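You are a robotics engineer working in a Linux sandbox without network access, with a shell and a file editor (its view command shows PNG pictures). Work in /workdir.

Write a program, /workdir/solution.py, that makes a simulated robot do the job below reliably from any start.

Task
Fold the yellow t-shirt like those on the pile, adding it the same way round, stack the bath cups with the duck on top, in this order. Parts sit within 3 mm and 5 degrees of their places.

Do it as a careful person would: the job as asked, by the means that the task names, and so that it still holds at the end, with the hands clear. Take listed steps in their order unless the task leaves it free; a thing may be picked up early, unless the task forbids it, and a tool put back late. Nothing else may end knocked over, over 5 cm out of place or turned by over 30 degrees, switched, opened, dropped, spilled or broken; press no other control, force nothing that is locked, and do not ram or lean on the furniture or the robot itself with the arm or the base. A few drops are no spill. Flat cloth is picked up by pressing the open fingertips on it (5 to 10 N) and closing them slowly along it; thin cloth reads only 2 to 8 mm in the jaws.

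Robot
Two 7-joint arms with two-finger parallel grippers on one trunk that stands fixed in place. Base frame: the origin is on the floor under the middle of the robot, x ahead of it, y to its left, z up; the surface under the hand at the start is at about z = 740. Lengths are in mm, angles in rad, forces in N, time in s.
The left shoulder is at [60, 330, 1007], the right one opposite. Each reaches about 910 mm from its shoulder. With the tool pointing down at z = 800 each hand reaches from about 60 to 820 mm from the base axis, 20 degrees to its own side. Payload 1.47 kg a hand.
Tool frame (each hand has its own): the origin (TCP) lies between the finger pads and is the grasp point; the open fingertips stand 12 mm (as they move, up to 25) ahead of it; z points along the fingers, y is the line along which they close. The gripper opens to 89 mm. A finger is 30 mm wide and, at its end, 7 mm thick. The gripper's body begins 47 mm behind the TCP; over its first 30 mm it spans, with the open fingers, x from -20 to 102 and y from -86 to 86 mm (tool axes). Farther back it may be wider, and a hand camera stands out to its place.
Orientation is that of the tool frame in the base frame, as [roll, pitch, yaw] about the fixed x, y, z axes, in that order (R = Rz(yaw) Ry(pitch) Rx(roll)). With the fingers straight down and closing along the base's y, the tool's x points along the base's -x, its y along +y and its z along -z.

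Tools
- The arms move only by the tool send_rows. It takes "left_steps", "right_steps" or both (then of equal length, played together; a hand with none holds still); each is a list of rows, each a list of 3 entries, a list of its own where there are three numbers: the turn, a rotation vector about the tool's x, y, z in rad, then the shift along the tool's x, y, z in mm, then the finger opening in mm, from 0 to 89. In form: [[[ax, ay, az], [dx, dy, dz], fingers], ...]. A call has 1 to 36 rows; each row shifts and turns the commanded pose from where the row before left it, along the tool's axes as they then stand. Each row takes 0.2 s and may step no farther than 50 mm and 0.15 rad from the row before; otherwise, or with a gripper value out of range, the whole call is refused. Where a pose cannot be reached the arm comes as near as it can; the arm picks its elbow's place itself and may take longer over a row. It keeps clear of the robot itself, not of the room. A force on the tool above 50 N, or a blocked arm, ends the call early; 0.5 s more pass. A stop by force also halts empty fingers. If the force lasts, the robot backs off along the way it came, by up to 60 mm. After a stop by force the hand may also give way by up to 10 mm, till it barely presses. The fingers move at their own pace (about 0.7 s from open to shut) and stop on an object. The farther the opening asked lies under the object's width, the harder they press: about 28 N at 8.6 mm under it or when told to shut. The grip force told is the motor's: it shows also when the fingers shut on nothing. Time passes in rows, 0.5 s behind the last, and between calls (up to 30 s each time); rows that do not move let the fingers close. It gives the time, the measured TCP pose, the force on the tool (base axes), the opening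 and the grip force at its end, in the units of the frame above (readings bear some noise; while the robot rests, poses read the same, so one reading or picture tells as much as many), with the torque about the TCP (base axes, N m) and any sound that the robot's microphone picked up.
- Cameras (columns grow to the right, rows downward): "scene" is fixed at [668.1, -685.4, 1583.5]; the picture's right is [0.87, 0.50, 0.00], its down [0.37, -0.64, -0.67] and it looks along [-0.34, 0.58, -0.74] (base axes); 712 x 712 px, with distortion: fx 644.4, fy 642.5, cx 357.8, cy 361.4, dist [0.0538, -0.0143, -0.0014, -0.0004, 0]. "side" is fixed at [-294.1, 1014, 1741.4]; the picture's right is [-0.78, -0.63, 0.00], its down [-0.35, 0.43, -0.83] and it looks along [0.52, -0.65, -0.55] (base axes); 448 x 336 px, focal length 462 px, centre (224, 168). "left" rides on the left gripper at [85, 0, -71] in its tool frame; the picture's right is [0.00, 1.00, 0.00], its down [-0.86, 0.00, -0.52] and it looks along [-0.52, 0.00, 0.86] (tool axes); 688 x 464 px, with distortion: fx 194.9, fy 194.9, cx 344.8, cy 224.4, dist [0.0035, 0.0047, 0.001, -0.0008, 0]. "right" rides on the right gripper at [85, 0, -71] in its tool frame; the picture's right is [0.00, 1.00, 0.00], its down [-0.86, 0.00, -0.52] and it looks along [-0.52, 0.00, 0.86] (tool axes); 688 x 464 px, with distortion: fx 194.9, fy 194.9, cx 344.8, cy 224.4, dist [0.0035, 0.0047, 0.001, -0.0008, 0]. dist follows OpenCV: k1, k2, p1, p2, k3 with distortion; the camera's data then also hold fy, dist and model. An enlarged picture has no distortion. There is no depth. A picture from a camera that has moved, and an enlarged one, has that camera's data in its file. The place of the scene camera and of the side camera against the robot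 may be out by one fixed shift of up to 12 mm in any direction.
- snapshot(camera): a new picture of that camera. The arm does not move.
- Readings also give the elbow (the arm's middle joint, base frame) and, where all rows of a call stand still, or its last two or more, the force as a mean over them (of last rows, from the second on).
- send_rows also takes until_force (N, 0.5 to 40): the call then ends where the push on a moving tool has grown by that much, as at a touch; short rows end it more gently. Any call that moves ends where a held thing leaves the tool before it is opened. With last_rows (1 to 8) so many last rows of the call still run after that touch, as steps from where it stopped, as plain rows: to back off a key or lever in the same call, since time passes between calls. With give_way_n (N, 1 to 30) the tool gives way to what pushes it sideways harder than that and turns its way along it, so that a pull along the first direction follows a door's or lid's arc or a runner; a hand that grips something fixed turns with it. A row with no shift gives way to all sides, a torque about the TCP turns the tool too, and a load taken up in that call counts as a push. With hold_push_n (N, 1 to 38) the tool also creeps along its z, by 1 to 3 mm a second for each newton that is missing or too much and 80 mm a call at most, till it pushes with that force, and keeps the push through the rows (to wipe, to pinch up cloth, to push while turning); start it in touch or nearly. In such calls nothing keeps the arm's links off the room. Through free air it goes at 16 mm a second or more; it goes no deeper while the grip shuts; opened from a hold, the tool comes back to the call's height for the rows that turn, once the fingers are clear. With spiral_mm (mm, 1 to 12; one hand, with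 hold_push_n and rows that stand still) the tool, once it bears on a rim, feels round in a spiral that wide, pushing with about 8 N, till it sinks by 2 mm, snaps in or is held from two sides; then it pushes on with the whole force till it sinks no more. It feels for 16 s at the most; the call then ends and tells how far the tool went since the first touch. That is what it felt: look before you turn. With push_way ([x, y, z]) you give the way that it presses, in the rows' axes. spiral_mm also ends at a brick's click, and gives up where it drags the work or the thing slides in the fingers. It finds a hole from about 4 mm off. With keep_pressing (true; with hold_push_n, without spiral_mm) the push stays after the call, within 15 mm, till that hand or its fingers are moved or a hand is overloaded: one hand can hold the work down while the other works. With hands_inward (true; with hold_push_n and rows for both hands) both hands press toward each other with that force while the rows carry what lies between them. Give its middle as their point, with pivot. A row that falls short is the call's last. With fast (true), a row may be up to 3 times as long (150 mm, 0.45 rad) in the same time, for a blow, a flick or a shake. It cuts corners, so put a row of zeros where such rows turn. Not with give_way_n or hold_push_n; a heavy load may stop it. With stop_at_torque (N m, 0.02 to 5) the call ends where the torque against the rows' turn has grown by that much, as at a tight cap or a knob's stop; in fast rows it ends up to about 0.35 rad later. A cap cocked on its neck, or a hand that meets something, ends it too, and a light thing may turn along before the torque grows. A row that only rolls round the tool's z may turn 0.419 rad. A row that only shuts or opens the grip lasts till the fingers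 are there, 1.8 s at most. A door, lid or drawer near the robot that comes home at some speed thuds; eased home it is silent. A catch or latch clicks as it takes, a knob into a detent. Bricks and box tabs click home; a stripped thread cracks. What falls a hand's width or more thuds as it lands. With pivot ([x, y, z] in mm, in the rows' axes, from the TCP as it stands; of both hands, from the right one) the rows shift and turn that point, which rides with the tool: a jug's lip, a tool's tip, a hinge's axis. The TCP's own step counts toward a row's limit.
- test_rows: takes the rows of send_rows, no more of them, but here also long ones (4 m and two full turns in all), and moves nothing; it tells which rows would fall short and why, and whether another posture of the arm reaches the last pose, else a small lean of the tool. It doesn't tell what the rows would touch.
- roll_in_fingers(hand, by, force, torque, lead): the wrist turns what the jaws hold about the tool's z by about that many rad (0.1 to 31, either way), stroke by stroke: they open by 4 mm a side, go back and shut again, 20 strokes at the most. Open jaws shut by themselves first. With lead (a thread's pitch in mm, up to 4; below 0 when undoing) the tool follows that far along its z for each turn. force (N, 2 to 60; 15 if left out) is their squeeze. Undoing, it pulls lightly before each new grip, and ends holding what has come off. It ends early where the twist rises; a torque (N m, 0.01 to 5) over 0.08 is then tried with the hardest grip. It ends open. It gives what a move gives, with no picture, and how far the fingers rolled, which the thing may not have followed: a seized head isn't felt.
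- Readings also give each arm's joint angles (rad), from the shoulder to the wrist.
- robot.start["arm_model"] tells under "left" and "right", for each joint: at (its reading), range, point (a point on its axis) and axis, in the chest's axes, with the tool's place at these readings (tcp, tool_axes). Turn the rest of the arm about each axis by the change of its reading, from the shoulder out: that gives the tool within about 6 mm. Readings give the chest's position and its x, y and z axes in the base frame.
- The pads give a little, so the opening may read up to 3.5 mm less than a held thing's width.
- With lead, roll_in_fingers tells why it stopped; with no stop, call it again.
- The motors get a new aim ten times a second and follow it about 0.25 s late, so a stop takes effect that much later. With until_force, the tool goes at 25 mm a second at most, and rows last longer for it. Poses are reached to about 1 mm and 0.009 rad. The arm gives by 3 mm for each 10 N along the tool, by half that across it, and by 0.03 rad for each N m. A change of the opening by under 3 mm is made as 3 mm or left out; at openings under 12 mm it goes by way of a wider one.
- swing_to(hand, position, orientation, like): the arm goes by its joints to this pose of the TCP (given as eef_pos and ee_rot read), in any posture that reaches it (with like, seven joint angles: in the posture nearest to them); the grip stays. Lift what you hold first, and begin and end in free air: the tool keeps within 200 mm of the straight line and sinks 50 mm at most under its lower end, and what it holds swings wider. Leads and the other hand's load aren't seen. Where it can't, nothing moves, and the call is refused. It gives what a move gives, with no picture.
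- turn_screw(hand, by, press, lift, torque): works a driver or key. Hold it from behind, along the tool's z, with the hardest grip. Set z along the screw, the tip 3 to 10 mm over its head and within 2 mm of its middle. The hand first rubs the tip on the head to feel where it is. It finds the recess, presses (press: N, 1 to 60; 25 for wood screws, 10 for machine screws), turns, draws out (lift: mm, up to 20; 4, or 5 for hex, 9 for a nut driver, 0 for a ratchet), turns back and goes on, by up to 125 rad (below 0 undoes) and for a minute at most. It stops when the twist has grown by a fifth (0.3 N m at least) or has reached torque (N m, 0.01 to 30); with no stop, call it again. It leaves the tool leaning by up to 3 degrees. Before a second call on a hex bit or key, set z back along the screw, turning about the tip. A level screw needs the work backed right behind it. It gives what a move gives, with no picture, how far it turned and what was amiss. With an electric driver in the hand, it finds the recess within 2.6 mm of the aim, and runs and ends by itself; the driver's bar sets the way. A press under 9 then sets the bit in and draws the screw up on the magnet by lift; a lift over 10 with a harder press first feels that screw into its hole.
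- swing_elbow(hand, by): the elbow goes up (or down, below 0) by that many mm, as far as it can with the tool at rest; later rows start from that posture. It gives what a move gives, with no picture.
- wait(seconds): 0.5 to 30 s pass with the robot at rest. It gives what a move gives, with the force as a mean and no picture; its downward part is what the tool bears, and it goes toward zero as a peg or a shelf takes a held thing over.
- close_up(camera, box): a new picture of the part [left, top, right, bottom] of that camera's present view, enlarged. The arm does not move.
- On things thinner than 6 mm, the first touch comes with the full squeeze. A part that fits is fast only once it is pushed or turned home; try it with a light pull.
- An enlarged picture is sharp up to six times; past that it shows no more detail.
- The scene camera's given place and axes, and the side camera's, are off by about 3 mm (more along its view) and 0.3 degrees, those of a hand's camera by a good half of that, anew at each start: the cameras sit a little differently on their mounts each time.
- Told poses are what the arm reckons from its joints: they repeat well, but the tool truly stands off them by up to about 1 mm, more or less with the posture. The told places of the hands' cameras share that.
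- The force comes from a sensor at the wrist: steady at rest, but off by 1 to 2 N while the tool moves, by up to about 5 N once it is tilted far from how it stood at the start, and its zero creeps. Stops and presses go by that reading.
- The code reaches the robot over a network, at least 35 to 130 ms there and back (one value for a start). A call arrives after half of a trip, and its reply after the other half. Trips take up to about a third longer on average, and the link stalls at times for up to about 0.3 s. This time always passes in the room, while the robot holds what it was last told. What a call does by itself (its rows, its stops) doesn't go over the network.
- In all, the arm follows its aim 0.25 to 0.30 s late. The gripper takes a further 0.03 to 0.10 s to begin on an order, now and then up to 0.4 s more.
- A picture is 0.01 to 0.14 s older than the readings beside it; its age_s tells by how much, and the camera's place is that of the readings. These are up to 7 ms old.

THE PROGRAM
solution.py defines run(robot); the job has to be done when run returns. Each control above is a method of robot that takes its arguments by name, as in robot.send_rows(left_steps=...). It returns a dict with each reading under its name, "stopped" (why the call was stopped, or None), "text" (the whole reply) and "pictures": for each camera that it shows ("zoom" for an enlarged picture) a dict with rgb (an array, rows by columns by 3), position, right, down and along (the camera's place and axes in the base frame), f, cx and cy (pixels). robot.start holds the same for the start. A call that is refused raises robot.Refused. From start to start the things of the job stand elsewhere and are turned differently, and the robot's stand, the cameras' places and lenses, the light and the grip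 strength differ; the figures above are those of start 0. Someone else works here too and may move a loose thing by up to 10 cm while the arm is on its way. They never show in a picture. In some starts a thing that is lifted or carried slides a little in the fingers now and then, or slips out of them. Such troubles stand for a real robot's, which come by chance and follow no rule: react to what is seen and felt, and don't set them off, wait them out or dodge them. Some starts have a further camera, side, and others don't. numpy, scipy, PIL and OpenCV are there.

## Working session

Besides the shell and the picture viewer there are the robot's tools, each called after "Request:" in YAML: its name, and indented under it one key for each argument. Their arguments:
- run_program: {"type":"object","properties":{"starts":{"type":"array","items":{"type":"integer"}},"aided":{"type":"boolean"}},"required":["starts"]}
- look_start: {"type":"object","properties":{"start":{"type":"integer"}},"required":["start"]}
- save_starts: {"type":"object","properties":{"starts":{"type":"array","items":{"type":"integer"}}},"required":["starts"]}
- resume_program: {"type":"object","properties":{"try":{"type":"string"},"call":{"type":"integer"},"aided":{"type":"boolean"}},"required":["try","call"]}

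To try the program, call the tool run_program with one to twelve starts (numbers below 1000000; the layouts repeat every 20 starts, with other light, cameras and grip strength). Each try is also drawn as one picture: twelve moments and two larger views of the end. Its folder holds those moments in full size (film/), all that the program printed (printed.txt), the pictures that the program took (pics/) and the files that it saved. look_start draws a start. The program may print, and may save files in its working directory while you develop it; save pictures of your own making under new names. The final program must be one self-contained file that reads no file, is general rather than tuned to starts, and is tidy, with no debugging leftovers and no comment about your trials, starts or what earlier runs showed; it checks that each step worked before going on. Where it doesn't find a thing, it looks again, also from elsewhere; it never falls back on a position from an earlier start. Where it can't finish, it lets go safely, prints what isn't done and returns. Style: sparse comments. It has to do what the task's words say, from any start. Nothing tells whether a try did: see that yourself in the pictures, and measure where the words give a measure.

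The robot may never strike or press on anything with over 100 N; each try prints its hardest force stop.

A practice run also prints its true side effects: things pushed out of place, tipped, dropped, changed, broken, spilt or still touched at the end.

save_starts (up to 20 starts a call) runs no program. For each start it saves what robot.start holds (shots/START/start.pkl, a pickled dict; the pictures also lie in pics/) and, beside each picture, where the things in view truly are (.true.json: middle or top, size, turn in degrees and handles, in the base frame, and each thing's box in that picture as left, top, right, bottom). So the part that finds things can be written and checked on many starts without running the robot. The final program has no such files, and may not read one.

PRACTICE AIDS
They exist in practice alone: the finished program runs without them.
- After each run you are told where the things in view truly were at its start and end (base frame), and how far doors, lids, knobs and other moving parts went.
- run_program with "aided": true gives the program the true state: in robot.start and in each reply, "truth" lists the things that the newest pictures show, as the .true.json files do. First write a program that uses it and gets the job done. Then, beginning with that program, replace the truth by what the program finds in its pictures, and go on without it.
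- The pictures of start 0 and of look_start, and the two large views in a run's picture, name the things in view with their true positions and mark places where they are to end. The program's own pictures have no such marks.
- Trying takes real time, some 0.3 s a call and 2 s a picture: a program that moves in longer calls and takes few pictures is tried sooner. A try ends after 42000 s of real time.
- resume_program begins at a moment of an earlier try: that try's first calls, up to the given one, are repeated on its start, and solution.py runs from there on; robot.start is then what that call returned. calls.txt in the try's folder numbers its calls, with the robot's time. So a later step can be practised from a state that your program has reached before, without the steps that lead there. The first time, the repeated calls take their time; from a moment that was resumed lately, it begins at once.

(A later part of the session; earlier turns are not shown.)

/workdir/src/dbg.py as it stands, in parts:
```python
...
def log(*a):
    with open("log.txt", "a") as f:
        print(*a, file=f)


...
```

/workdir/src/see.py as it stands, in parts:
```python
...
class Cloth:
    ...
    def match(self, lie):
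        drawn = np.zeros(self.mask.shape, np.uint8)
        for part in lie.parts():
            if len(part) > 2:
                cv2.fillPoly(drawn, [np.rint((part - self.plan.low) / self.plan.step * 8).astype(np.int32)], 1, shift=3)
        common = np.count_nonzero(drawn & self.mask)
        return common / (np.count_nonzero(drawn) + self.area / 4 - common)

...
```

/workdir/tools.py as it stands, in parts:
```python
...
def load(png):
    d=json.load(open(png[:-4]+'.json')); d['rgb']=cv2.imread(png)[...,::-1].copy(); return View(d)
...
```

Request:
run_program:
  starts: [0,1,2,3,5,9,10,13,15,16,17,19]

```text
start 0: the program ran to its end; ended at 227 s after 137 calls; force stops 0; side effects: none; picture: runs/024_start0/film.png
truly, at the start (base frame, mm): yellow t-shirt middle [416.0, -413.0, 762.0], its own corners (two of the hem, then the upper outer ends) [[443.0, -366.0, 742.0], [473.0, -426.0, 742.0], [445.0, -461.0, 741.0], [350.0, -334.0, 741.0]], the middle of its top edge [423.0, -442.0, 770.0], 28% lying open; orange bath cup middle [378.0, 224.0, 756.0], turned 90.0 degrees; green bath cup middle [700.0, 110.0, 756.0], turned 119.0 degrees; teal bath cup middle [620.0, 116.0, 756.0], turned 79.0 degrees; blue bath cup middle [422.0, 141.0, 756.0], turned 116.0 degrees; purple bath cup middle [639.0, 215.0, 756.0], turned 89.0 degrees; toy duck middle [564.0, 225.0, 760.0], turned -34.0 degrees; pump spout middle [484.0, 685.0, 751.0], turned 10.0 degrees; pump spout middle [488.0, 603.0, 751.0], turned 25.0 degrees; red square bottle middle [485.0, 525.0, 792.0], turned -87.0 degrees; pump spout middle [478.0, 768.0, 751.0], turned -15.0 degrees; bottle caddy middle [590.0, 710.0, 757.0], turned -90.0 degrees; blue square bottle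 middle [575.0, 525.0, 792.0], turned -84.0 degrees; folded pink t-shirt middle [453.0, -49.0, 790.0], turned -110.0 degrees; folded cream t-shirt middle [451.0, -65.0, 770.0], turned -108.0 degrees; screw collar middle [474.0, 848.0, 748.0], turned 90.0 degrees
truly, at the end (base frame, mm): yellow t-shirt middle [416.0, -413.0, 762.0], its own corners (two of the hem, then the upper outer ends) [[443.0, -366.0, 742.0], [473.0, -426.0, 742.0], [445.0, -461.0, 741.0], [350.0, -334.0, 741.0]], the middle of its top edge [423.0, -442.0, 770.0], 28% lying open; orange bath cup middle [500.0, 130.0, 786.0], turned 43.0 degrees; green bath cup middle [499.0, 131.0, 816.0], turned 85.0 degrees; teal bath cup middle [499.0, 132.0, 846.0], turned 47.0 degrees; blue bath cup middle [498.0, 132.0, 876.0], turned 107.0 degrees; purple bath cup middle [498.0, 133.0, 906.0], turned 49.0 degrees; toy duck middle [498.0, 133.0, 943.0], turned -139.0 degrees; red bath cup middle [500.0, 130.0, 756.0], turned 90.0 degrees; red square bottle middle [485.0, 525.0, 792.0], turned -87.0 degrees; folded pink t-shirt middle [453.0, -49.0, 790.0], turned -110.0 degrees; folded cream t-shirt middle [451.0, -65.0, 770.0], turned -108.0 degrees; blue square bottle middle [575.0, 525.0, 792.0], turned -84.0 degrees; folded blue t-shirt middle [458.0, -60.0, 750.0], turned -111.0 degrees

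start 1: the program ran to its end; ended at 185 s after 110 calls; force stops 0; side effects: none; picture: runs/024_start1/film.png
truly, at the start (base frame, mm): yellow t-shirt middle [412.0, -392.0, 773.0], its own corners (two of the hem, then the upper outer ends) [[467.0, -362.0, 742.0], [420.0, -375.0, 742.0], [335.0, -342.0, 744.0], [445.0, -494.0, 741.0]], the middle of its top edge [334.0, -435.0, 750.0], 24% lying open; orange bath cup middle [372.0, 194.0, 756.0], turned 104.0 degrees; green bath cup middle [765.0, 19.0, 756.0], turned 73.0 degrees; teal bath cup middle [551.0, 220.0, 756.0], turned 121.0 degrees; blue bath cup middle [417.0, 119.0, 756.0], turned 86.0 degrees; purple bath cup middle [690.0, 151.0, 756.0], turned 95.0 degrees; toy duck middle [459.0, 225.0, 760.0], turned -58.0 degrees; red bath cup middle [500.0, 130.0, 756.0], turned 90.0 degrees; folded pink t-shirt middle [585.0, -51.0, 790.0], turned -88.0 degrees; folded cream t-shirt middle [589.0, -56.0, 770.0], turned -87.0 degrees; folded blue t-shirt middle [594.0, -52.0, 750.0], turned -89.0 degrees
truly, at the end (base frame, mm): yellow t-shirt middle [412.0, -392.0, 773.0], its own corners (two of the hem, then the upper outer ends) [[467.0, -362.0, 742.0], [420.0, -375.0, 742.0], [335.0, -342.0, 744.0], [445.0, -494.0, 741.0]], the middle of its top edge [334.0, -435.0, 750.0], 24% lying open; orange bath cup middle [500.0, 131.0, 786.0], turned 75.0 degrees; green bath cup middle [499.0, 131.0, 816.0], turned 62.0 degrees; teal bath cup middle [499.0, 131.0, 846.0], turned 59.0 degrees; blue bath cup middle [499.0, 132.0, 876.0], turned -159.0 degrees; purple bath cup middle [499.0, 132.0, 906.0], turned 57.0 degrees; toy duck middle [499.0, 133.0, 943.0], turned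 -152.0 degrees; red bath cup middle [500.0, 130.0, 756.0], turned 90.0 degrees; red square bottle middle [485.0, 525.0, 792.0], turned -87.0 degrees; blue square bottle middle [575.0, 525.0, 792.0], turned -84.0 degrees; folded pink t-shirt middle [585.0, -51.0, 790.0], turned -88.0 degrees

start 2: the program ran to its end; ended at 246 s after 145 calls; force stops 0; side effects: none; picture: runs/024_start2/film.png
truly, at the start (base frame, mm): yellow t-shirt middle [416.0, -413.0, 762.0], its own corners (two of the hem, then the upper outer ends) [[443.0, -366.0, 742.0], [473.0, -426.0, 742.0], [445.0, -461.0, 741.0], [350.0, -334.0, 741.0]], the middle of its top edge [423.0, -442.0, 770.0], 28% lying open; orange bath cup middle [366.0, 196.0, 756.0], turned 90.0 degrees; green bath cup middle [710.0, 124.0, 756.0], turned 62.0 degrees; teal bath cup middle [582.0, 116.0, 756.0], turned 69.0 degrees; blue bath cup middle [384.0, 113.0, 756.0], turned 103.0 degrees; purple bath cup middle [748.0, 238.0, 756.0], turned 107.0 degrees; toy duck middle [571.0, 234.0, 760.0], turned -64.0 degrees; red bath cup middle [500.0, 130.0, 756.0], turned 90.0 degrees; folded pink t-shirt middle [483.0, -39.0, 790.0], turned -81.0 degrees; folded cream t-shirt middle [488.0, -41.0, 770.0], turned -80.0 degrees; folded blue t-shirt middle [492.0, -35.0, 750.0], turned -83.0 degrees; red square bottle middle [485.0, 525.0, 792.0], turned -87.0 degrees; blue square bottle middle [575.0, 525.0, 792.0], turned -84.0 degrees
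truly, at the end (base frame, mm): yellow t-shirt middle [416.0, -413.0, 762.0], its own corners (two of the hem, then the upper outer ends) [[443.0, -366.0, 742.0], [473.0, -426.0, 742.0], [445.0, -461.0, 741.0], [350.0, -334.0, 741.0]], the middle of its top edge [423.0, -442.0, 770.0], 28% lying open; orange bath cup middle [500.0, 132.0, 786.0], turned 68.0 degrees; green bath cup middle [500.0, 133.0, 816.0], turned 26.0 degrees; teal bath cup middle [499.0, 134.0, 846.0], turned -20.0 degrees; blue bath cup middle [499.0, 134.0, 876.0], turned 59.0 degrees; purple bath cup middle [500.0, 135.0, 906.0], turned 61.0 degrees; toy duck middle [501.0, 134.0, 943.0], turned -141.0 degrees; red bath cup middle [500.0, 131.0, 756.0], turned 90.0 degrees; red square bottle middle [485.0, 525.0, 792.0], turned -87.0 degrees; folded pink t-shirt middle [483.0, -39.0, 790.0], turned -81.0 degrees; folded cream t-shirt middle [488.0, -41.0, 770.0], turned -80.0 degrees; blue square bottle middle [575.0, 525.0, 792.0], turned -84.0 degrees; folded blue t-shirt middle [492.0, -35.0, 750.0], turned -83.0 degrees

start 3: the program ran to its end; ended at 182 s after 109 calls; force stops 0; side effects: none; picture: runs/024_start3/film.png
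truly, at the start (base frame, mm): yellow t-shirt middle [412.0, -392.0, 773.0], its own corners (two of the hem, then the upper outer ends) [[467.0, -362.0, 742.0], [420.0, -375.0, 742.0], [335.0, -342.0, 744.0], [445.0, -494.0, 741.0]], the middle of its top edge [334.0, -435.0, 750.0], 24% lying open; orange bath cup middle [359.0, 221.0, 756.0], turned 93.0 degrees; green bath cup middle [628.0, 88.0, 756.0], turned 115.0 degrees; teal bath cup middle [581.0, 168.0, 756.0], turned 91.0 degrees; blue bath cup middle [407.0, 0.0, 756.0], turned 62.0 degrees; purple bath cup middle [688.0, 217.0, 756.0], turned 122.0 degrees; toy duck middle [465.0, 208.0, 760.0], turned -59.0 degrees; red bath cup middle [500.0, 130.0, 756.0], turned 90.0 degrees; folded pink t-shirt middle [580.0, -60.0, 790.0], turned -100.0 degrees; folded cream t-shirt middle [580.0, -75.0, 770.0], turned -99.0 degrees; folded blue t-shirt middle [586.0, -71.0, 750.0], turned -102.0 degrees; red square bottle middle [485.0, 525.0, 792.0], turned -87.0 degrees
truly, at the end (base frame, mm): yellow t-shirt middle [412.0, -392.0, 773.0], its own corners (two of the hem, then the upper outer ends) [[467.0, -362.0, 742.0], [420.0, -375.0, 742.0], [335.0, -342.0, 744.0], [445.0, -494.0, 741.0]], the middle of its top edge [334.0, -435.0, 750.0], 24% lying open; orange bath cup middle [500.0, 131.0, 786.0], turned 59.0 degrees; green bath cup middle [500.0, 131.0, 816.0], turned -1.0 degrees; teal bath cup middle [500.0, 132.0, 846.0], turned -66.0 degrees; blue bath cup middle [499.0, 132.0, 876.0], turned 146.0 degrees; purple bath cup middle [498.0, 132.0, 906.0], turned 79.0 degrees; toy duck middle [498.0, 132.0, 943.0], turned 13.0 degrees; red bath cup middle [500.0, 130.0, 756.0], turned 90.0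 degrees; red square bottle middle [485.0, 525.0, 792.0], turned -87.0 degrees; blue square bottle middle [575.0, 525.0, 792.0], turned -84.0 degrees; folded pink t-shirt middle [580.0, -60.0, 790.0], turned -100.0 degrees

start 5: the program ran to its end; ended at 162 s after 102 calls; force stops 0; side effects: none; picture: runs/024_start5/film.png
truly, at the start (base frame, mm): yellow t-shirt middle [424.0, -397.0, 762.0], its own corners (two of the hem, then the upper outer ends) [[397.0, -444.0, 742.0], [367.0, -384.0, 742.0], [395.0, -349.0, 741.0], [491.0, -475.0, 741.0]], the middle of its top edge [417.0, -368.0, 770.0], 28% lying open; orange bath cup middle [377.0, 227.0, 756.0], turned 95.0 degrees; green bath cup middle [631.0, 156.0, 756.0], turned 115.0 degrees; teal bath cup middle [535.0, 222.0, 756.0], turned 95.0 degrees; blue bath cup middle [409.0, 121.0, 756.0], turned 70.0 degrees; purple bath cup middle [738.0, 130.0, 756.0], turned 113.0 degrees; toy duck middle [464.0, 231.0, 760.0], turned -61.0 degrees; red bath cup middle [500.0, 130.0, 756.0], turned 90.0 degrees; folded pink t-shirt middle [608.0, -113.0, 790.0], turned -109.0 degrees; folded cream t-shirt middle [607.0, -129.0, 770.0], turned -108.0 degrees; folded blue t-shirt middle [614.0, -125.0, 750.0], turned -110.0 degrees; red square bottle middle [485.0, 525.0, 792.0], turned -87.0 degrees; blue square bottle middle [575.0, 525.0, 792.0], turned -84.0 degrees
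truly, at the end (base frame, mm): yellow t-shirt middle [424.0, -397.0, 762.0], its own corners (two of the hem, then the upper outer ends) [[397.0, -444.0, 742.0], [367.0, -384.0, 742.0], [395.0, -349.0, 741.0], [491.0, -475.0, 741.0]], the middle of its top edge [417.0, -368.0, 770.0], 28% lying open; orange bath cup middle [500.0, 131.0, 786.0], turned 60.0 degrees; green bath cup middle [499.0, 131.0, 816.0], turned 77.0 degrees; teal bath cup middle [499.0, 131.0, 846.0], turned 19.0 degrees; blue bath cup middle [498.0, 132.0, 876.0], turned 55.0 degrees; purple bath cup middle [498.0, 132.0, 906.0], turned 76.0 degrees; toy duck middle [498.0, 132.0, 943.0], turned -149.0 degrees; red bath cup middle [500.0, 130.0, 756.0], turned 90.0 degrees; red square bottle middle [485.0, 525.0, 792.0], turned -87.0 degrees; folded pink t-shirt middle [608.0, -113.0, 790.0], turned -109.0 degrees; blue square bottle middle [575.0, 525.0, 792.0], turned -84.0 degrees; folded cream t-shirt middle [607.0, -129.0, 770.0], turned -108.0 degrees; folded blue t-shirt middle [614.0, -125.0, 750.0], turned -110.0 degrees

start 9: the program ran to its end; ended at 170 s after 104 calls; force stops 0; side effects: none; picture: runs/024_start9/film.png
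truly, at the start (base frame, mm): yellow t-shirt middle [416.0, -413.0, 762.0], its own corners (two of the hem, then the upper outer ends) [[443.0, -366.0, 742.0], [473.0, -426.0, 742.0], [445.0, -461.0, 741.0], [350.0, -334.0, 741.0]], the middle of its top edge [423.0, -442.0, 770.0], 28% lying open; orange bath cup middle [349.0, 219.0, 756.0], turned 92.0 degrees; green bath cup middle [698.0, 21.0, 756.0], turned 122.0 degrees; teal bath cup middle [568.0, 223.0, 756.0], turned 120.0 degrees; blue bath cup middle [364.0, 123.0, 756.0], turned 114.0 degrees; purple bath cup middle [716.0, 99.0, 756.0], turned 71.0 degrees; toy duck middle [441.0, 214.0, 760.0], turned -52.0 degrees; folded pink t-shirt middle [511.0, -57.0, 790.0], turned -84.0 degrees; red bath cup middle [500.0, 130.0, 756.0], turned 90.0 degrees; folded cream t-shirt middle [515.0, -60.0, 770.0], turned -82.0 degrees; folded blue t-shirt middle [520.0, -55.0, 750.0], turned -85.0 degrees
truly, at the end (base frame, mm): yellow t-shirt middle [416.0, -413.0, 762.0], its own corners (two of the hem, then the upper outer ends) [[443.0, -366.0, 742.0], [473.0, -426.0, 742.0], [445.0, -461.0, 741.0], [350.0, -334.0, 741.0]], the middle of its top edge [423.0, -442.0, 770.0], 28% lying open; orange bath cup middle [500.0, 130.0, 786.0], turned 60.0 degrees; green bath cup middle [500.0, 131.0, 816.0], turned 123.0 degrees; teal bath cup middle [500.0, 132.0, 846.0], turned 72.0 degrees; blue bath cup middle [500.0, 132.0, 876.0], turned 89.0 degrees; purple bath cup middle [500.0, 133.0, 906.0], turned 37.0 degrees; toy duck middle [501.0, 133.0, 943.0], turned -138.0 degrees; red bath cup middle [500.0, 130.0, 756.0], turned 90.0 degrees; red square bottle middle [485.0, 525.0, 792.0], turned -87.0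 degrees; blue square bottle middle [575.0, 525.0, 792.0], turned -84.0 degrees; folded pink t-shirt middle [511.0, -57.0, 790.0], turned -84.0 degrees; folded cream t-shirt middle [515.0, -60.0, 770.0], turned -82.0 degrees

start 10: the program ran to its end; ended at 168 s after 102 calls; force stops 0; side effects: none; picture: runs/024_start10/film.png
truly, at the start (base frame, mm): yellow t-shirt middle [416.0, -413.0, 762.0], its own corners (two of the hem, then the upper outer ends) [[443.0, -366.0, 742.0], [473.0, -426.0, 742.0], [445.0, -461.0, 741.0], [350.0, -334.0, 741.0]], the middle of its top edge [423.0, -442.0, 770.0], 28% lying open; orange bath cup middle [351.0, 214.0, 756.0], turned 96.0 degrees; green bath cup middle [759.0, 122.0, 756.0], turned 88.0 degrees; teal bath cup middle [625.0, 151.0, 756.0], turned 63.0 degrees; blue bath cup middle [391.0, 25.0, 756.0], turned 72.0 degrees; purple bath cup middle [611.0, 245.0, 756.0], turned 89.0 degrees; toy duck middle [506.0, 208.0, 760.0], turned -74.0 degrees; red bath cup middle [500.0, 130.0, 756.0], turned 90.0 degrees; folded pink t-shirt middle [622.0, -58.0, 790.0], turned -129.0 degrees; folded cream t-shirt middle [617.0, -63.0, 770.0], turned -128.0 degrees; folded blue t-shirt middle [625.0, -61.0, 750.0], turned -131.0 degrees; red square bottle middle [485.0, 525.0, 792.0], turned -87.0 degrees
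truly, at the end (base frame, mm): yellow t-shirt middle [416.0, -413.0, 762.0], its own corners (two of the hem, then the upper outer ends) [[443.0, -366.0, 742.0], [473.0, -426.0, 742.0], [445.0, -461.0, 741.0], [350.0, -334.0, 741.0]], the middle of its top edge [423.0, -442.0, 770.0], 28% lying open; orange bath cup middle [499.0, 131.0, 786.0], turned 65.0 degrees; green bath cup middle [498.0, 131.0, 816.0], turned 51.0 degrees; teal bath cup middle [498.0, 131.0, 846.0], turned 64.0 degrees; blue bath cup middle [497.0, 132.0, 876.0], turned 63.0 degrees; purple bath cup middle [497.0, 133.0, 906.0], turned 45.0 degrees; toy duck middle [496.0, 135.0, 943.0], turned 18.0 degrees; red bath cup middle [500.0, 130.0, 756.0], turned 90.0 degrees; red square bottle middle [485.0, 525.0, 792.0], turned -87.0 degrees; blue square bottle middle [575.0, 525.0, 792.0], turned -84.0 degrees

start 13: the program ran to its end; ended at 186 s after 113 calls; force stops 0; side effects: none; picture: runs/024_start13/film.png
truly, at the start (base frame, mm): yellow t-shirt middle [428.0, -417.0, 773.0], its own corners (two of the hem, then the upper outer ends) [[373.0, -448.0, 742.0], [420.0, -435.0, 742.0], [505.0, -468.0, 744.0], [396.0, -316.0, 741.0]], the middle of its top edge [506.0, -375.0, 750.0], 24% lying open; orange bath cup middle [365.0, 206.0, 756.0], turned 76.0 degrees; green bath cup middle [593.0, 29.0, 756.0], turned 89.0 degrees; teal bath cup middle [562.0, 226.0, 756.0], turned 74.0 degrees; blue bath cup middle [375.0, 56.0, 756.0], turned 87.0 degrees; purple bath cup middle [674.0, 176.0, 756.0], turned 99.0 degrees; toy duck middle [479.0, 216.0, 760.0], turned -55.0 degrees; folded pink t-shirt middle [603.0, -121.0, 790.0], turned -105.0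 degrees; folded cream t-shirt middle [602.0, -138.0, 770.0], turned -104.0 degrees; red bath cup middle [500.0, 130.0, 756.0], turned 90.0 degrees; folded blue t-shirt middle [608.0, -133.0, 750.0], turned -107.0 degrees
truly, at the end (base frame, mm): yellow t-shirt middle [428.0, -417.0, 773.0], its own corners (two of the hem, then the upper outer ends) [[373.0, -448.0, 742.0], [420.0, -435.0, 742.0], [505.0, -468.0, 744.0], [396.0, -316.0, 741.0]], the middle of its top edge [506.0, -375.0, 750.0], 24% lying open; orange bath cup middle [500.0, 131.0, 786.0], turned 45.0 degrees; green bath cup middle [500.0, 132.0, 816.0], turned -34.0 degrees; teal bath cup middle [500.0, 133.0, 846.0], turned 19.0 degrees; blue bath cup middle [501.0, 133.0, 876.0], turned 75.0 degrees; purple bath cup middle [500.0, 133.0, 906.0], turned 60.0 degrees; toy duck middle [500.0, 134.0, 943.0], turned 36.0 degrees; red bath cup middle [500.0, 130.0, 756.0], turned 90.0 degrees; red square bottle middle [485.0, 525.0, 792.0], turned -87.0 degrees; folded pink t-shirt middle [603.0, -121.0, 790.0], turned -105.0 degrees; blue square bottle middle [575.0, 525.0, 792.0], turned -84.0 degrees; folded cream t-shirt middle [602.0, -138.0, 770.0], turned -104.0 degrees; folded blue t-shirt middle [608.0, -133.0, 750.0], turned -107.0 degrees

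start 15: the program ran to its end; ended at 234 s after 137 calls; force stops 0; side effects: none; picture: runs/024_start15/film.png
truly, at the start (base frame, mm): yellow t-shirt middle [412.0, -392.0, 773.0], its own corners (two of the hem, then the upper outer ends) [[467.0, -362.0, 742.0], [420.0, -375.0, 742.0], [335.0, -342.0, 744.0], [445.0, -494.0, 741.0]], the middle of its top edge [334.0, -435.0, 750.0], 24% lying open; orange bath cup middle [365.0, 220.0, 756.0], turned 93.0 degrees; green bath cup middle [728.0, 149.0, 756.0], turned 117.0 degrees; teal bath cup middle [653.0, 108.0, 756.0], turned 91.0 degrees; blue bath cup middle [394.0, 129.0, 756.0], turned 81.0 degrees; purple bath cup middle [572.0, 134.0, 756.0], turned 119.0 degrees; toy duck middle [564.0, 216.0, 760.0], turned -65.0 degrees; red square bottle middle [485.0, 525.0, 792.0], turned -87.0 degrees; pump spout middle [484.0, 685.0, 751.0], turned 10.0 degrees; pump spout middle [488.0, 603.0, 751.0], turned 25.0 degrees; folded pink t-shirt middle [470.0, -38.0, 790.0], turned -87.0 degrees; blue square bottle middle [575.0, 525.0, 792.0], turned -84.0 degrees; folded cream t-shirt middle [474.0, -43.0, 770.0], turned -86.0 degrees; pump spout middle [478.0, 768.0, 751.0], turned -15.0 degrees; bottle caddy middle [590.0, 710.0, 757.0], turned -90.0 degrees; folded blue t-shirt middle [479.0, -39.0, 750.0], turned -89.0 degrees
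truly, at the end (base frame, mm): yellow t-shirt middle [412.0, -392.0, 773.0], its own corners (two of the hem, then the upper outer ends) [[467.0, -362.0, 742.0], [420.0, -375.0, 742.0], [335.0, -342.0, 744.0], [445.0, -494.0, 741.0]], the middle of its top edge [334.0, -435.0, 750.0], 24% lying open; orange bath cup middle [500.0, 131.0, 786.0], turned 57.0 degrees; green bath cup middle [499.0, 131.0, 816.0], turned 77.0 degrees; teal bath cup middle [500.0, 131.0, 846.0], turned 59.0 degrees; blue bath cup middle [499.0, 131.0, 876.0], turned -21.0 degrees; purple bath cup middle [498.0, 132.0, 906.0], turned 66.0 degrees; toy duck middle [498.0, 131.0, 943.0], turned -140.0 degrees; red bath cup middle [500.0, 130.0, 756.0], turned 90.0 degrees; folded pink t-shirt middle [470.0, -38.0, 790.0], turned -87.0 degrees; red square bottle middle [485.0, 525.0, 792.0], turned -87.0 degrees; folded cream t-shirt middle [474.0, -43.0, 770.0], turned -86.0 degrees; folded blue t-shirt middle [479.0, -39.0, 750.0], turned -89.0 degrees; blue square bottle middle [575.0, 525.0, 792.0], turned -84.0 degrees

start 16: the program ran to its end; ended at 185 s after 108 calls; force stops 0; side effects: none; picture: runs/024_start16/film.png
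truly, at the start (base frame, mm): yellow t-shirt middle [424.0, -397.0, 762.0], its own corners (two of the hem, then the upper outer ends) [[397.0, -444.0, 742.0], [367.0, -384.0, 742.0], [395.0, -349.0, 741.0], [491.0, -475.0, 741.0]], the middle of its top edge [417.0, -368.0, 770.0], 28% lying open; orange bath cup middle [368.0, 216.0, 756.0], turned 96.0 degrees; green bath cup middle [717.0, 0.0, 756.0], turned 92.0 degrees; teal bath cup middle [603.0, 156.0, 756.0], turned 76.0 degrees; blue bath cup middle [374.0, 90.0, 756.0], turned 68.0 degrees; purple bath cup middle [566.0, 235.0, 756.0], turned 91.0 degrees; toy duck middle [480.0, 219.0, 760.0], turned -53.0 degrees; red bath cup middle [500.0, 130.0, 756.0], turned 90.0 degrees; folded pink t-shirt middle [532.0, -22.0, 790.0], turned -83.0 degrees; folded cream t-shirt middle [537.0, -24.0, 770.0], turned -82.0 degrees; folded blue t-shirt middle [541.0, -19.0, 750.0], turned -85.0 degrees; red square bottle middle [485.0, 525.0, 792.0], turned -87.0 degrees
truly, at the end (base frame, mm): yellow t-shirt middle [424.0, -397.0, 762.0], its own corners (two of the hem, then the upper outer ends) [[397.0, -444.0, 742.0], [367.0, -384.0, 742.0], [395.0, -349.0, 741.0], [491.0, -475.0, 741.0]], the middle of its top edge [417.0, -368.0, 770.0], 28% lying open; orange bath cup middle [500.0, 131.0, 786.0], turned 63.0 degrees; green bath cup middle [499.0, 132.0, 816.0], turned 45.0 degrees; teal bath cup middle [499.0, 133.0, 846.0], turned -37.0 degrees; blue bath cup middle [499.0, 134.0, 876.0], turned -177.0 degrees; purple bath cup middle [499.0, 135.0, 906.0], turned 49.0 degrees; toy duck middle [498.0, 135.0, 943.0], turned 31.0 degrees; red bath cup middle [500.0, 130.0, 756.0], turned 90.0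 degrees; red square bottle middle [485.0, 525.0, 792.0], turned -87.0 degrees; folded pink t-shirt middle [532.0, -22.0, 790.0], turned -83.0 degrees; blue square bottle middle [575.0, 525.0, 792.0], turned -84.0 degrees; folded cream t-shirt middle [537.0, -24.0, 770.0], turned -82.0 degrees; folded blue t-shirt middle [541.0, -19.0, 750.0], turned -85.0 degrees

start 17: the program ran to its end; ended at 237 s after 131 calls; force stops 0; side effects: none; picture: runs/024_start17/film.png
truly, at the start (base frame, mm): yellow t-shirt middle [428.0, -417.0, 773.0], its own corners (two of the hem, then the upper outer ends) [[373.0, -448.0, 742.0], [420.0, -435.0, 742.0], [505.0, -468.0, 744.0], [396.0, -316.0, 741.0]], the middle of its top edge [506.0, -375.0, 750.0], 24% lying open; orange bath cup middle [351.0, 202.0, 756.0], turned 92.0 degrees; green bath cup middle [699.0, 92.0, 756.0], turned 90.0 degrees; teal bath cup middle [575.0, 125.0, 756.0], turned 82.0 degrees; blue bath cup middle [358.0, 88.0, 756.0], turned 109.0 degrees; purple bath cup middle [647.0, 216.0, 756.0], turned 111.0 degrees; toy duck middle [511.0, 235.0, 760.0], turned -69.0 degrees; folded pink t-shirt middle [484.0, -69.0, 790.0], turned -112.0 degrees; folded cream t-shirt middle [482.0, -84.0, 770.0], turned -111.0 degrees; folded blue t-shirt middle [489.0, -79.0, 750.0], turned -113.0 degrees; red square bottle middle [485.0, 525.0, 792.0], turned -87.0 degrees; pump spout middle [484.0, 685.0, 751.0], turned 10.0 degrees; pump spout middle [488.0, 603.0, 751.0], turned 25.0 degrees; blue square bottle middle [575.0, 525.0, 792.0], turned -84.0 degrees; pump spout middle [478.0, 768.0, 751.0], turned -15.0 degrees; bottle caddy middle [590.0, 710.0, 757.0], turned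 -90.0 degrees
truly, at the end (base frame, mm): yellow t-shirt middle [428.0, -417.0, 773.0], its own corners (two of the hem, then the upper outer ends) [[373.0, -448.0, 742.0], [420.0, -435.0, 742.0], [505.0, -468.0, 744.0], [396.0, -316.0, 741.0]], the middle of its top edge [506.0, -375.0, 750.0], 24% lying open; orange bath cup middle [501.0, 131.0, 786.0], turned 63.0 degrees; green bath cup middle [501.0, 131.0, 816.0], turned 58.0 degrees; teal bath cup middle [500.0, 132.0, 846.0], turned 51.0 degrees; blue bath cup middle [500.0, 132.0, 876.0], turned 32.0 degrees; purple bath cup middle [501.0, 133.0, 906.0], turned 70.0 degrees; toy duck middle [500.0, 134.0, 943.0], turned -146.0 degrees; red bath cup middle [500.0, 130.0, 756.0], turned 90.0 degrees; red square bottle middle [485.0, 525.0, 792.0], turned -87.0 degrees; folded pink t-shirt middle [484.0, -69.0, 790.0], turned -112.0 degrees; blue square bottle middle [575.0, 525.0, 792.0], turned -84.0 degrees; folded cream t-shirt middle [482.0, -84.0, 770.0], turned -111.0 degrees; folded blue t-shirt middle [489.0, -79.0, 750.0], turned -113.0 degrees

start 19: the program ran to its end; ended at 185 s after 109 calls; force stops 0; side effects: none; picture: runs/024_start19/film.png
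truly, at the start (base frame, mm): yellow t-shirt middle [412.0, -392.0, 773.0], its own corners (two of the hem, then the upper outer ends) [[467.0, -362.0, 742.0], [420.0, -375.0, 742.0], [335.0, -342.0, 744.0], [445.0, -494.0, 741.0]], the middle of its top edge [334.0, -435.0, 750.0], 24% lying open; orange bath cup middle [367.0, 207.0, 756.0], turned 98.0 degrees; green bath cup middle [726.0, 167.0, 756.0], turned 112.0 degrees; teal bath cup middle [615.0, 122.0, 756.0], turned 59.0 degrees; blue bath cup middle [467.0, 46.0, 756.0], turned 86.0 degrees; purple bath cup middle [551.0, 223.0, 756.0], turned 78.0 degrees; toy duck middle [460.0, 220.0, 760.0], turned -37.0 degrees; red bath cup middle [500.0, 130.0, 756.0], turned 90.0 degrees; folded pink t-shirt middle [629.0, -104.0, 790.0], turned -91.0 degrees; folded cream t-shirt middle [631.0, -112.0, 770.0], turned -90.0 degrees; folded blue t-shirt middle [636.0, -108.0, 750.0], turned -93.0 degrees; red square bottle middle [485.0, 525.0, 792.0], turned -87.0 degrees
truly, at the end (base frame, mm): yellow t-shirt middle [412.0, -392.0, 773.0], its own corners (two of the hem, then the upper outer ends) [[467.0, -362.0, 742.0], [420.0, -375.0, 742.0], [335.0, -342.0, 744.0], [445.0, -494.0, 741.0]], the middle of its top edge [334.0, -435.0, 750.0], 24% lying open; orange bath cup middle [500.0, 131.0, 786.0], turned 67.0 degrees; green bath cup middle [500.0, 131.0, 816.0], turned 73.0 degrees; teal bath cup middle [501.0, 132.0, 846.0], turned -74.0 degrees; blue bath cup middle [501.0, 133.0, 876.0], turned 120.0 degrees; purple bath cup middle [501.0, 133.0, 906.0], turned -27.0 degrees; toy duck middle [502.0, 133.0, 943.0], turned -146.0 degrees; red bath cup middle [500.0, 130.0, 756.0], turned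 90.0 degrees; red square bottle middle [485.0, 525.0, 792.0], turned -87.0 degrees; blue square bottle middle [575.0, 525.0, 792.0], turned -84.0 degrees; folded pink t-shirt middle [629.0, -104.0, 790.0], turned -91.0 degrees; folded cream t-shirt middle [631.0, -112.0, 770.0], turned -90.0 degrees
```

```bash
cd /workdir
for s in 0 1 2 3 5 9 10 13 15 16 17 19; do echo "== $s: $(grep '# pile' runs/024_start$s/log.txt | tr -d '\n') $(grep -E 'trouble|NOT ARR|heard' runs/024_start$s/log.txt | cut -c1-90 | tr -d '\n')"; echo "   seat $(grep '# seat' runs/024_start$s/log.txt | cut -c9- | sed 's/True//' | tr -d '\n')";  echo "   off $(grep '# off' runs/024_start$s/log.txt | cut -c8- | tr -d '\n')"; done
```

```text
== 0:   # pile [458, -49] -21  # pile top [454, -44] -20   # trouble the orange cup is not as expected  # trouble the teal cup is not as expected  # trouble the teal cup is not as expected
   seat  [0.22, -0.55, 0.31]  [0.58, -0.52, -0.45]  [0.43, -0.39, -0.54]  [-0.78, 0.05, 0.07]  [0.06, 0.5, -0.87]  [0.63, -0.18, -1.3] 
   off  [0.35, -0.13, 0.11] [0.32, -0.36, 0.12] [0.18, -0.01, 0.25] [-0.7, 0.49, 0.93] [-0.14, 0.6, 0.35] [0.2, 0.2, 0.0]
== 1:   # pile [585, -63] -0.17  # pile top [584, -52] 1.6   # trouble the green cup is not as expected
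   seat  [0.02, 0.22, -0.48]  [0.27, -0.03, -0.74]  [-0.02, 0.12, -0.38]  [0.1, -0.15, -0.55]  [0.56, -0.2, -0.97]  [0.46, -0.35, -0.77] 
   off  [-0.47, 0.03, 0.1] [-0.08, 0.12, -0.15] [-0.26, -0.47, 0.07] [0.53, -0.06, 0.39] [0.5, -0.24, 0.21] [-0.2, 0.4, 0.0]
== 2:   # pile [489, -39] 4.59  # pile top [485, -37] 8.11   # trouble the teal cup is not as expected  # trouble the teal cup is not as expected  # trouble the blue cup is not as expected  # trouble the blue cup is not as expected  # trouble the blue cup is not as expected
   seat  [0.37, 0.72, 0.24]  [0.42, 0.62, -0.0]  [-0.08, 0.25, -0.26]  [0.37, 0.25, -1.12]  [0.67, -0.12, -0.56]  [0.37, 0.23, -1.5] 
   off  [0.3, 0.61, 0.52] [0.04, 0.72, 0.15] [0.0, 0.56, 0.3] [-0.04, 0.41, -0.2] [0.21, -0.69, 0.63] [0.4, 0.4, 0.0]
== 3:   # pile [584, -71] -12  # pile top [582, -62] -11   # trouble something is under the fingers
   seat  [0.08, 0.26, -0.19]  [0.93, -0.09, -0.58]  [0.09, -0.12, -0.39]  [0.26, -0.14, -0.57]  [0.26, -0.72, -1.2]  [-0.1, -0.36, -2.84] False
   off  [0.4, 0.45, 0.08] [1.15, -0.09, 0.24] [0.22, 0.14, 0.2] [0.03, -0.04, 0.18] [0.12, -0.33, -0.01] [0.4, -0.8, 0.0]
== 5:   # pile [611, -121] -20  # pile top [610, -112] -19 
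   seat  [-0.05, 0.39, -0.25]  [0.24, -0.49, -0.54]  [0.11, -0.17, -0.62]  [-0.06, -0.32, -0.9]  [0.11, 0.75, -1.02] False [0.16, 0.43, -3.35] False
   off  [-0.24, -0.03, 0.08] [-0.15, -0.04, -0.18] [-0.37, -0.49, -0.11] [-0.17, -0.25, -0.32] [-0.06, 0.43, 0.04] [0.0, -0.2, 0.0]
== 9:   # pile [517, -63] 2.83  # pile top [513, -57] 5.05 
   seat  [-0.16, -0.27, -0.32]  [0.28, -0.35, -0.27]  [0.12, -0.11, -0.41]  [0.26, 0.23, -1.85]  [0.24, 0.33, -1.24]  [1.04, -0.13, -1.22] 
   off  [0.44, -0.48, 0.33] [0.44, -0.58, 0.38] [-0.36, 0.54, -0.0] [0.36, -0.46, 0.15] [-0.27, 0.45, -0.08] [0.8, -0.4, 0.0]
== 10:   # pile [621, -70] -40  # pile top [620, -59] -39 
   seat  [-0.43, 0.02, 0.14]  [-0.17, 0.0, 0.11]  [-0.24, -0.76, -0.27]  [-0.08, -0.3, -0.11]  [0.32, 0.67, -1.27]  [0.44, 0.42, -0.35] 
   off  [-0.77, 0.54, 0.38] [-0.35, -0.21, 0.33] [-0.43, -0.44, 0.48] [-0.41, 0.04, 0.41] [0.47, 0.28, 0.06] [0.6, 0.4, 0.0]
== 13:   # pile [606, -133] -16  # pile top [605, -122] -16   # trouble the blue cup is not as expected  # trouble the blue cup is not as expected
   seat  [-0.06, 0.69, -0.35]  [0.41, 0.03, -0.32]  [0.88, 0.61, -0.25]  [0.63, -0.4, -0.5]  [0.43, -0.38, -0.97]  [0.3, 0.11, -3.01] False
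   off  [0.4, 0.22, 0.82] [0.96, -0.62, 0.69] [0.65, 0.28, 0.43] [1.04, -0.54, 0.6] [-0.07, -0.48, 0.31] [0.2, 0.0, 0.0]
== 15:   # pile [474, -46] 0.09  # pile top [469, -37] 2.38   # trouble the orange cup is not as expected  # trouble the teal cup is not as expected  # trouble the tower is not as it was
   seat  [0.03, 0.3, -0.47]  [0.14, 0.07, -0.68]  [0.58, 0.04, -0.76]  [0.17, -0.04, -0.96]  [-0.11, -0.2, -0.63]  [-0.18, -0.25, -0.63] 
   off  [0.13, 0.67, -0.03] [0.06, 0.19, 0.08] [0.92, -0.11, 0.98] [-0.09, -0.12, -0.03] [-0.07, 0.16, 0.19] [-0.6, -0.2, 0.0]
== 16:   # pile [532, -27] 3.48  # pile top [530, -18] 5.85 
   seat  [0.21, -0.07, -0.15]  [0.44, 0.14, -0.8]  [0.07, 0.59, -0.55]  [0.39, 0.25, -0.87]  [-0.14, 0.24, -1.08]  [-0.01, -0.52, -2.77] 
   off  [0.18, 0.66, 0.06] [-0.9, 0.38, 0.11] [0.31, 0.81, 0.3] [0.46, 0.38, 0.23] [0.23, -0.12, 0.71] [-0.2, -0.6, 0.0]
== 17:   # pile [491, -78] -23  # pile top [486, -68] -23   # trouble the teal cup is not as expected  # trouble the teal cup is not as expected
   seat  [1.08, 0.44, -0.67]  [0.18, -0.3, -0.93]  [0.14, -0.11, -0.94]  [0.37, -0.56, -0.87]  [0.66, 0.31, -1.3]  [-0.21, -0.35, 0.16] 
   off  [1.04, 0.29, -0.48] [-0.03, -0.2, -0.31] [-0.18, 0.14, -0.18] [0.18, -0.51, -0.12] [0.72, 0.77, -0.11] [-1.0, 0.6, 0.0]
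== 19:   # pile [632, -113] -3.22  # pile top [633, -104] -1.59   # trouble the teal cup is not as expected
   seat  [-0.12, 0.44, -0.27]  [0.32, -0.81, -0.4]  [0.38, 0.26, -0.85]  [0.78, -0.13, -1.08]  [0.06, 0.05, -0.77]  [0.09, 0.15, -1.05] 
   off  [-0.02, 0.68, -0.19] [-0.02, -0.72, -0.26] [0.1, 0.58, -0.07] [0.75, 0.03, -0.03] [-0.25, -0.22, 0.31] [0.0, 0.2, 0.0]
```

```bash
cd /workdir; cat > /tmp/c.py <<'E'
import re,glob,json,collections,ast,numpy as np
np.set_printoptions(precision=2,suppress=True)
Z=collections.defaultdict(list); D=collections.defaultdict(list); Q=collections.defaultdict(list); SV=collections.defaultdict(list)
for s in (0,1,2,3,5,9,10,13,15,16,17,19):
    T={}
    for f in glob.glob(f'shots/{s}/pics/*.true.json'):
        for t in json.load(open(f))['things']: T[t['name'].replace(' bath','').replace('toy ','')]=np.array(t['centre'])
    L=open(f'runs/024_start{s}/log.txt').read().split('\n'); base=None; out=[]
    for i,l in enumerate(L):
        m=re.match(r"  # measure (.*) (True|False) (\[.*\]) (\S+) (\S+)",l)
        if l.startswith('  # survey'):
            for k,p in ast.literal_eval(l[11:]).items():
                if np.linalg.norm(np.array(p)-(500,130))>20: SV[k].append(np.array(p)-T[k][:2])
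        if not m: continue
        n,held,p,ang,q=m.groups(); p=np.array([float(x) for x in ast.literal_eval(p)])
        if 'trouble' in L[i+1]: print(s,l[10:],T[n][:2],L[i-2][10:150] if 'survey' in L[i-2] else ''); continue
        kind='held' if held=='True' else 'tower' if 'True' in L[i+1] and 'measure' in L[i+1] else 'after' if '# off' in L[i+1] else 'table'
        Q[kind,n=='duck'].append(float(q))
        if kind=='table' and n!='duck': Z[n].append(p[2]-740)
        if kind=='tower':
            base=p if base is None else base
            D[n].append(p-base-(0,0,30*round((p[2]-base[2])/30)))
for k in Z: print(k,np.mean(Z[k]).round(2),np.std(Z[k]).round(2))
for k in D: print('tower',k,np.mean(D[k],0),np.std(D[k],0))
for k in Q: print(k,np.percentile(Q[k],[0,10,50,100]))
for k in SV: print('survey',k,np.median(SV[k],0),np.percentile(np.linalg.norm(SV[k],axis=1),[50,90,100]))
E
python3 /tmp/c.py
```

```text
0 e orange cup False ['379.7', '209.9', '750.2'] 0.0 1.21 [378. 224.]  {'red cup': [497, 129], 'orange cup': [376, 223], 'green cup': [698, 108], 'teal cup': [618, 113], 'blue cup': [416, 137], 'purple cup': [6
0 e teal cup False ['497.5', '142.1', '837.2'] 0.0 1.14 [620. 116.] 
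0 e teal cup False ['496.2', '140.6', '833.7'] 0.0 1.17 [620. 116.] 
1 e green cup False ['769.6', '21.2', '746.7'] 0.0 1.13 [765.  19.]  {'green cup': [772, 14], 'teal cup': [554, 220], 'blue cup': [414, 114], 'purple cup': [694, 150], 'duck': [462, 225], 'orange cup': [500, 
2 e teal cup False ['503.2', '135.5', '836.1'] 0.0 1.15 [582. 116.] 
2 e teal cup False ['503.3', '134.4', '836.6'] 0.0 1.15 [582. 116.] 
2 e blue cup False ['385.3', '110.9', '739.3'] 0.0 1.21 [384. 113.]  {'teal cup': [496, 130], 'blue cup': [374, 106], 'purple cup': [748, 239], 'duck': [570, 232]}
2 e blue cup False ['386.1', '111.0', '743.5'] 0.0 1.25 [384. 113.]  {'teal cup': [496, 130], 'blue cup': [374, 107], 'purple cup': [748, 238], 'duck': [570, 231]}
2 e blue cup False ['386.6', '113.0', '743.5'] 0.0 1.26 [384. 113.]  {'teal cup': [497, 136], 'blue cup': [384, 116], 'purple cup': [750, 245], 'duck': [570, 236]}
3 e teal cup False ['581.7', '167.5', '740.7'] 0.0 2.34 [581. 168.]  {'green cup': [499, 127], 'teal cup': [583, 164], 'blue cup': [402, -7.73], 'purple cup': [690, 214], 'duck': [465, 208]}
13 e blue cup False ['380.5', '45.9', '757.3'] 0.0 1.42 [375.  56.]  {'teal cup': [499, 132], 'blue cup': [367, 50], 'purple cup': [674, 175], 'duck': [476, 217]}
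13 e blue cup False ['381.6', '46.7', '756.5'] 0.0 1.39 [375.  56.]  {'teal cup': [499, 131], 'blue cup': [367, 49], 'purple cup': [674, 174], 'duck': [476, 216]}
15 e orange cup False ['374.2', '225.1', '740.0'] 0.0 1.05 [365. 220.]  {'red cup': [499, 130], 'orange cup': [366, 221], 'green cup': [729, 147], 'teal cup': [654, 105], 'blue cup': [390, 126], 'purple cup': [5
15 e teal cup False ['502.3', '134.9', '836.8'] 0.0 1.11 [653. 108.] 
15 e teal cup False ['499.8', '133.7', '844.7'] 0.0 1.58 [653. 108.] 
17 e teal cup False ['505.2', '133.3', '830.2'] 0.0 1.19 [575. 125.] 
17 e teal cup False ['505.4', '133.4', '829.6'] 0.0 1.18 [575. 125.] 
19 e teal cup False ['613.4', '115.4', '746.7'] 0.0 1.03 [615. 122.]  {'green cup': [502, 127], 'teal cup': [618, 119], 'blue cup': [465, 33], 'purple cup': [552, 220], 'duck': [463, 218]}
orange cup -0.05 1.78
green cup -0.13 2.23
teal cup -0.01 1.92
blue cup 0.31 2.0
purple cup 0.44 1.84
tower red cup [0. 0. 0.] [0. 0. 0.]
tower orange cup [-0.08  0.65  0.29] [0.49 0.33 0.18]
tower green cup [-0.27  0.94  0.12] [0.61 0.45 0.15]
tower teal cup [-0.52  1.64  0.51] [0.77 1.06 0.38]
tower blue cup [-0.58  2.08  0.67] [1.24 0.87 0.18]
tower purple cup [-1.14  3.03  1.23] [1.3  0.9  0.49]
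('table', False) [2.07 2.2  2.38 3.32]
('tower', False) [2.23 2.41 2.63 3.12]
('held', False) [2.1  2.2  2.45 3.24]
('after', False) [2.15 2.27 2.51 3.25]
('table', True) [0.92 0.93 0.95 0.98]
('held', True) [0.8  0.81 0.86 0.94]
('after', True) [0.92 0.93 0.97 0.99]
survey orange cup [-1. -1.] [ 2.24 56.22 98.37]
survey green cup [ 2. -2.] [ 4.47  8.6  55.57]
survey teal cup [ 1. -3.] [ 3.8   5.1  80.78]
survey blue cup [-4. -5.] [ 6.89  9.43 13.15]
survey purple cup [ 2. -2.] [3.   4.24 7.28]
survey duck [0. 0.] [2.24 3.   4.47]
```

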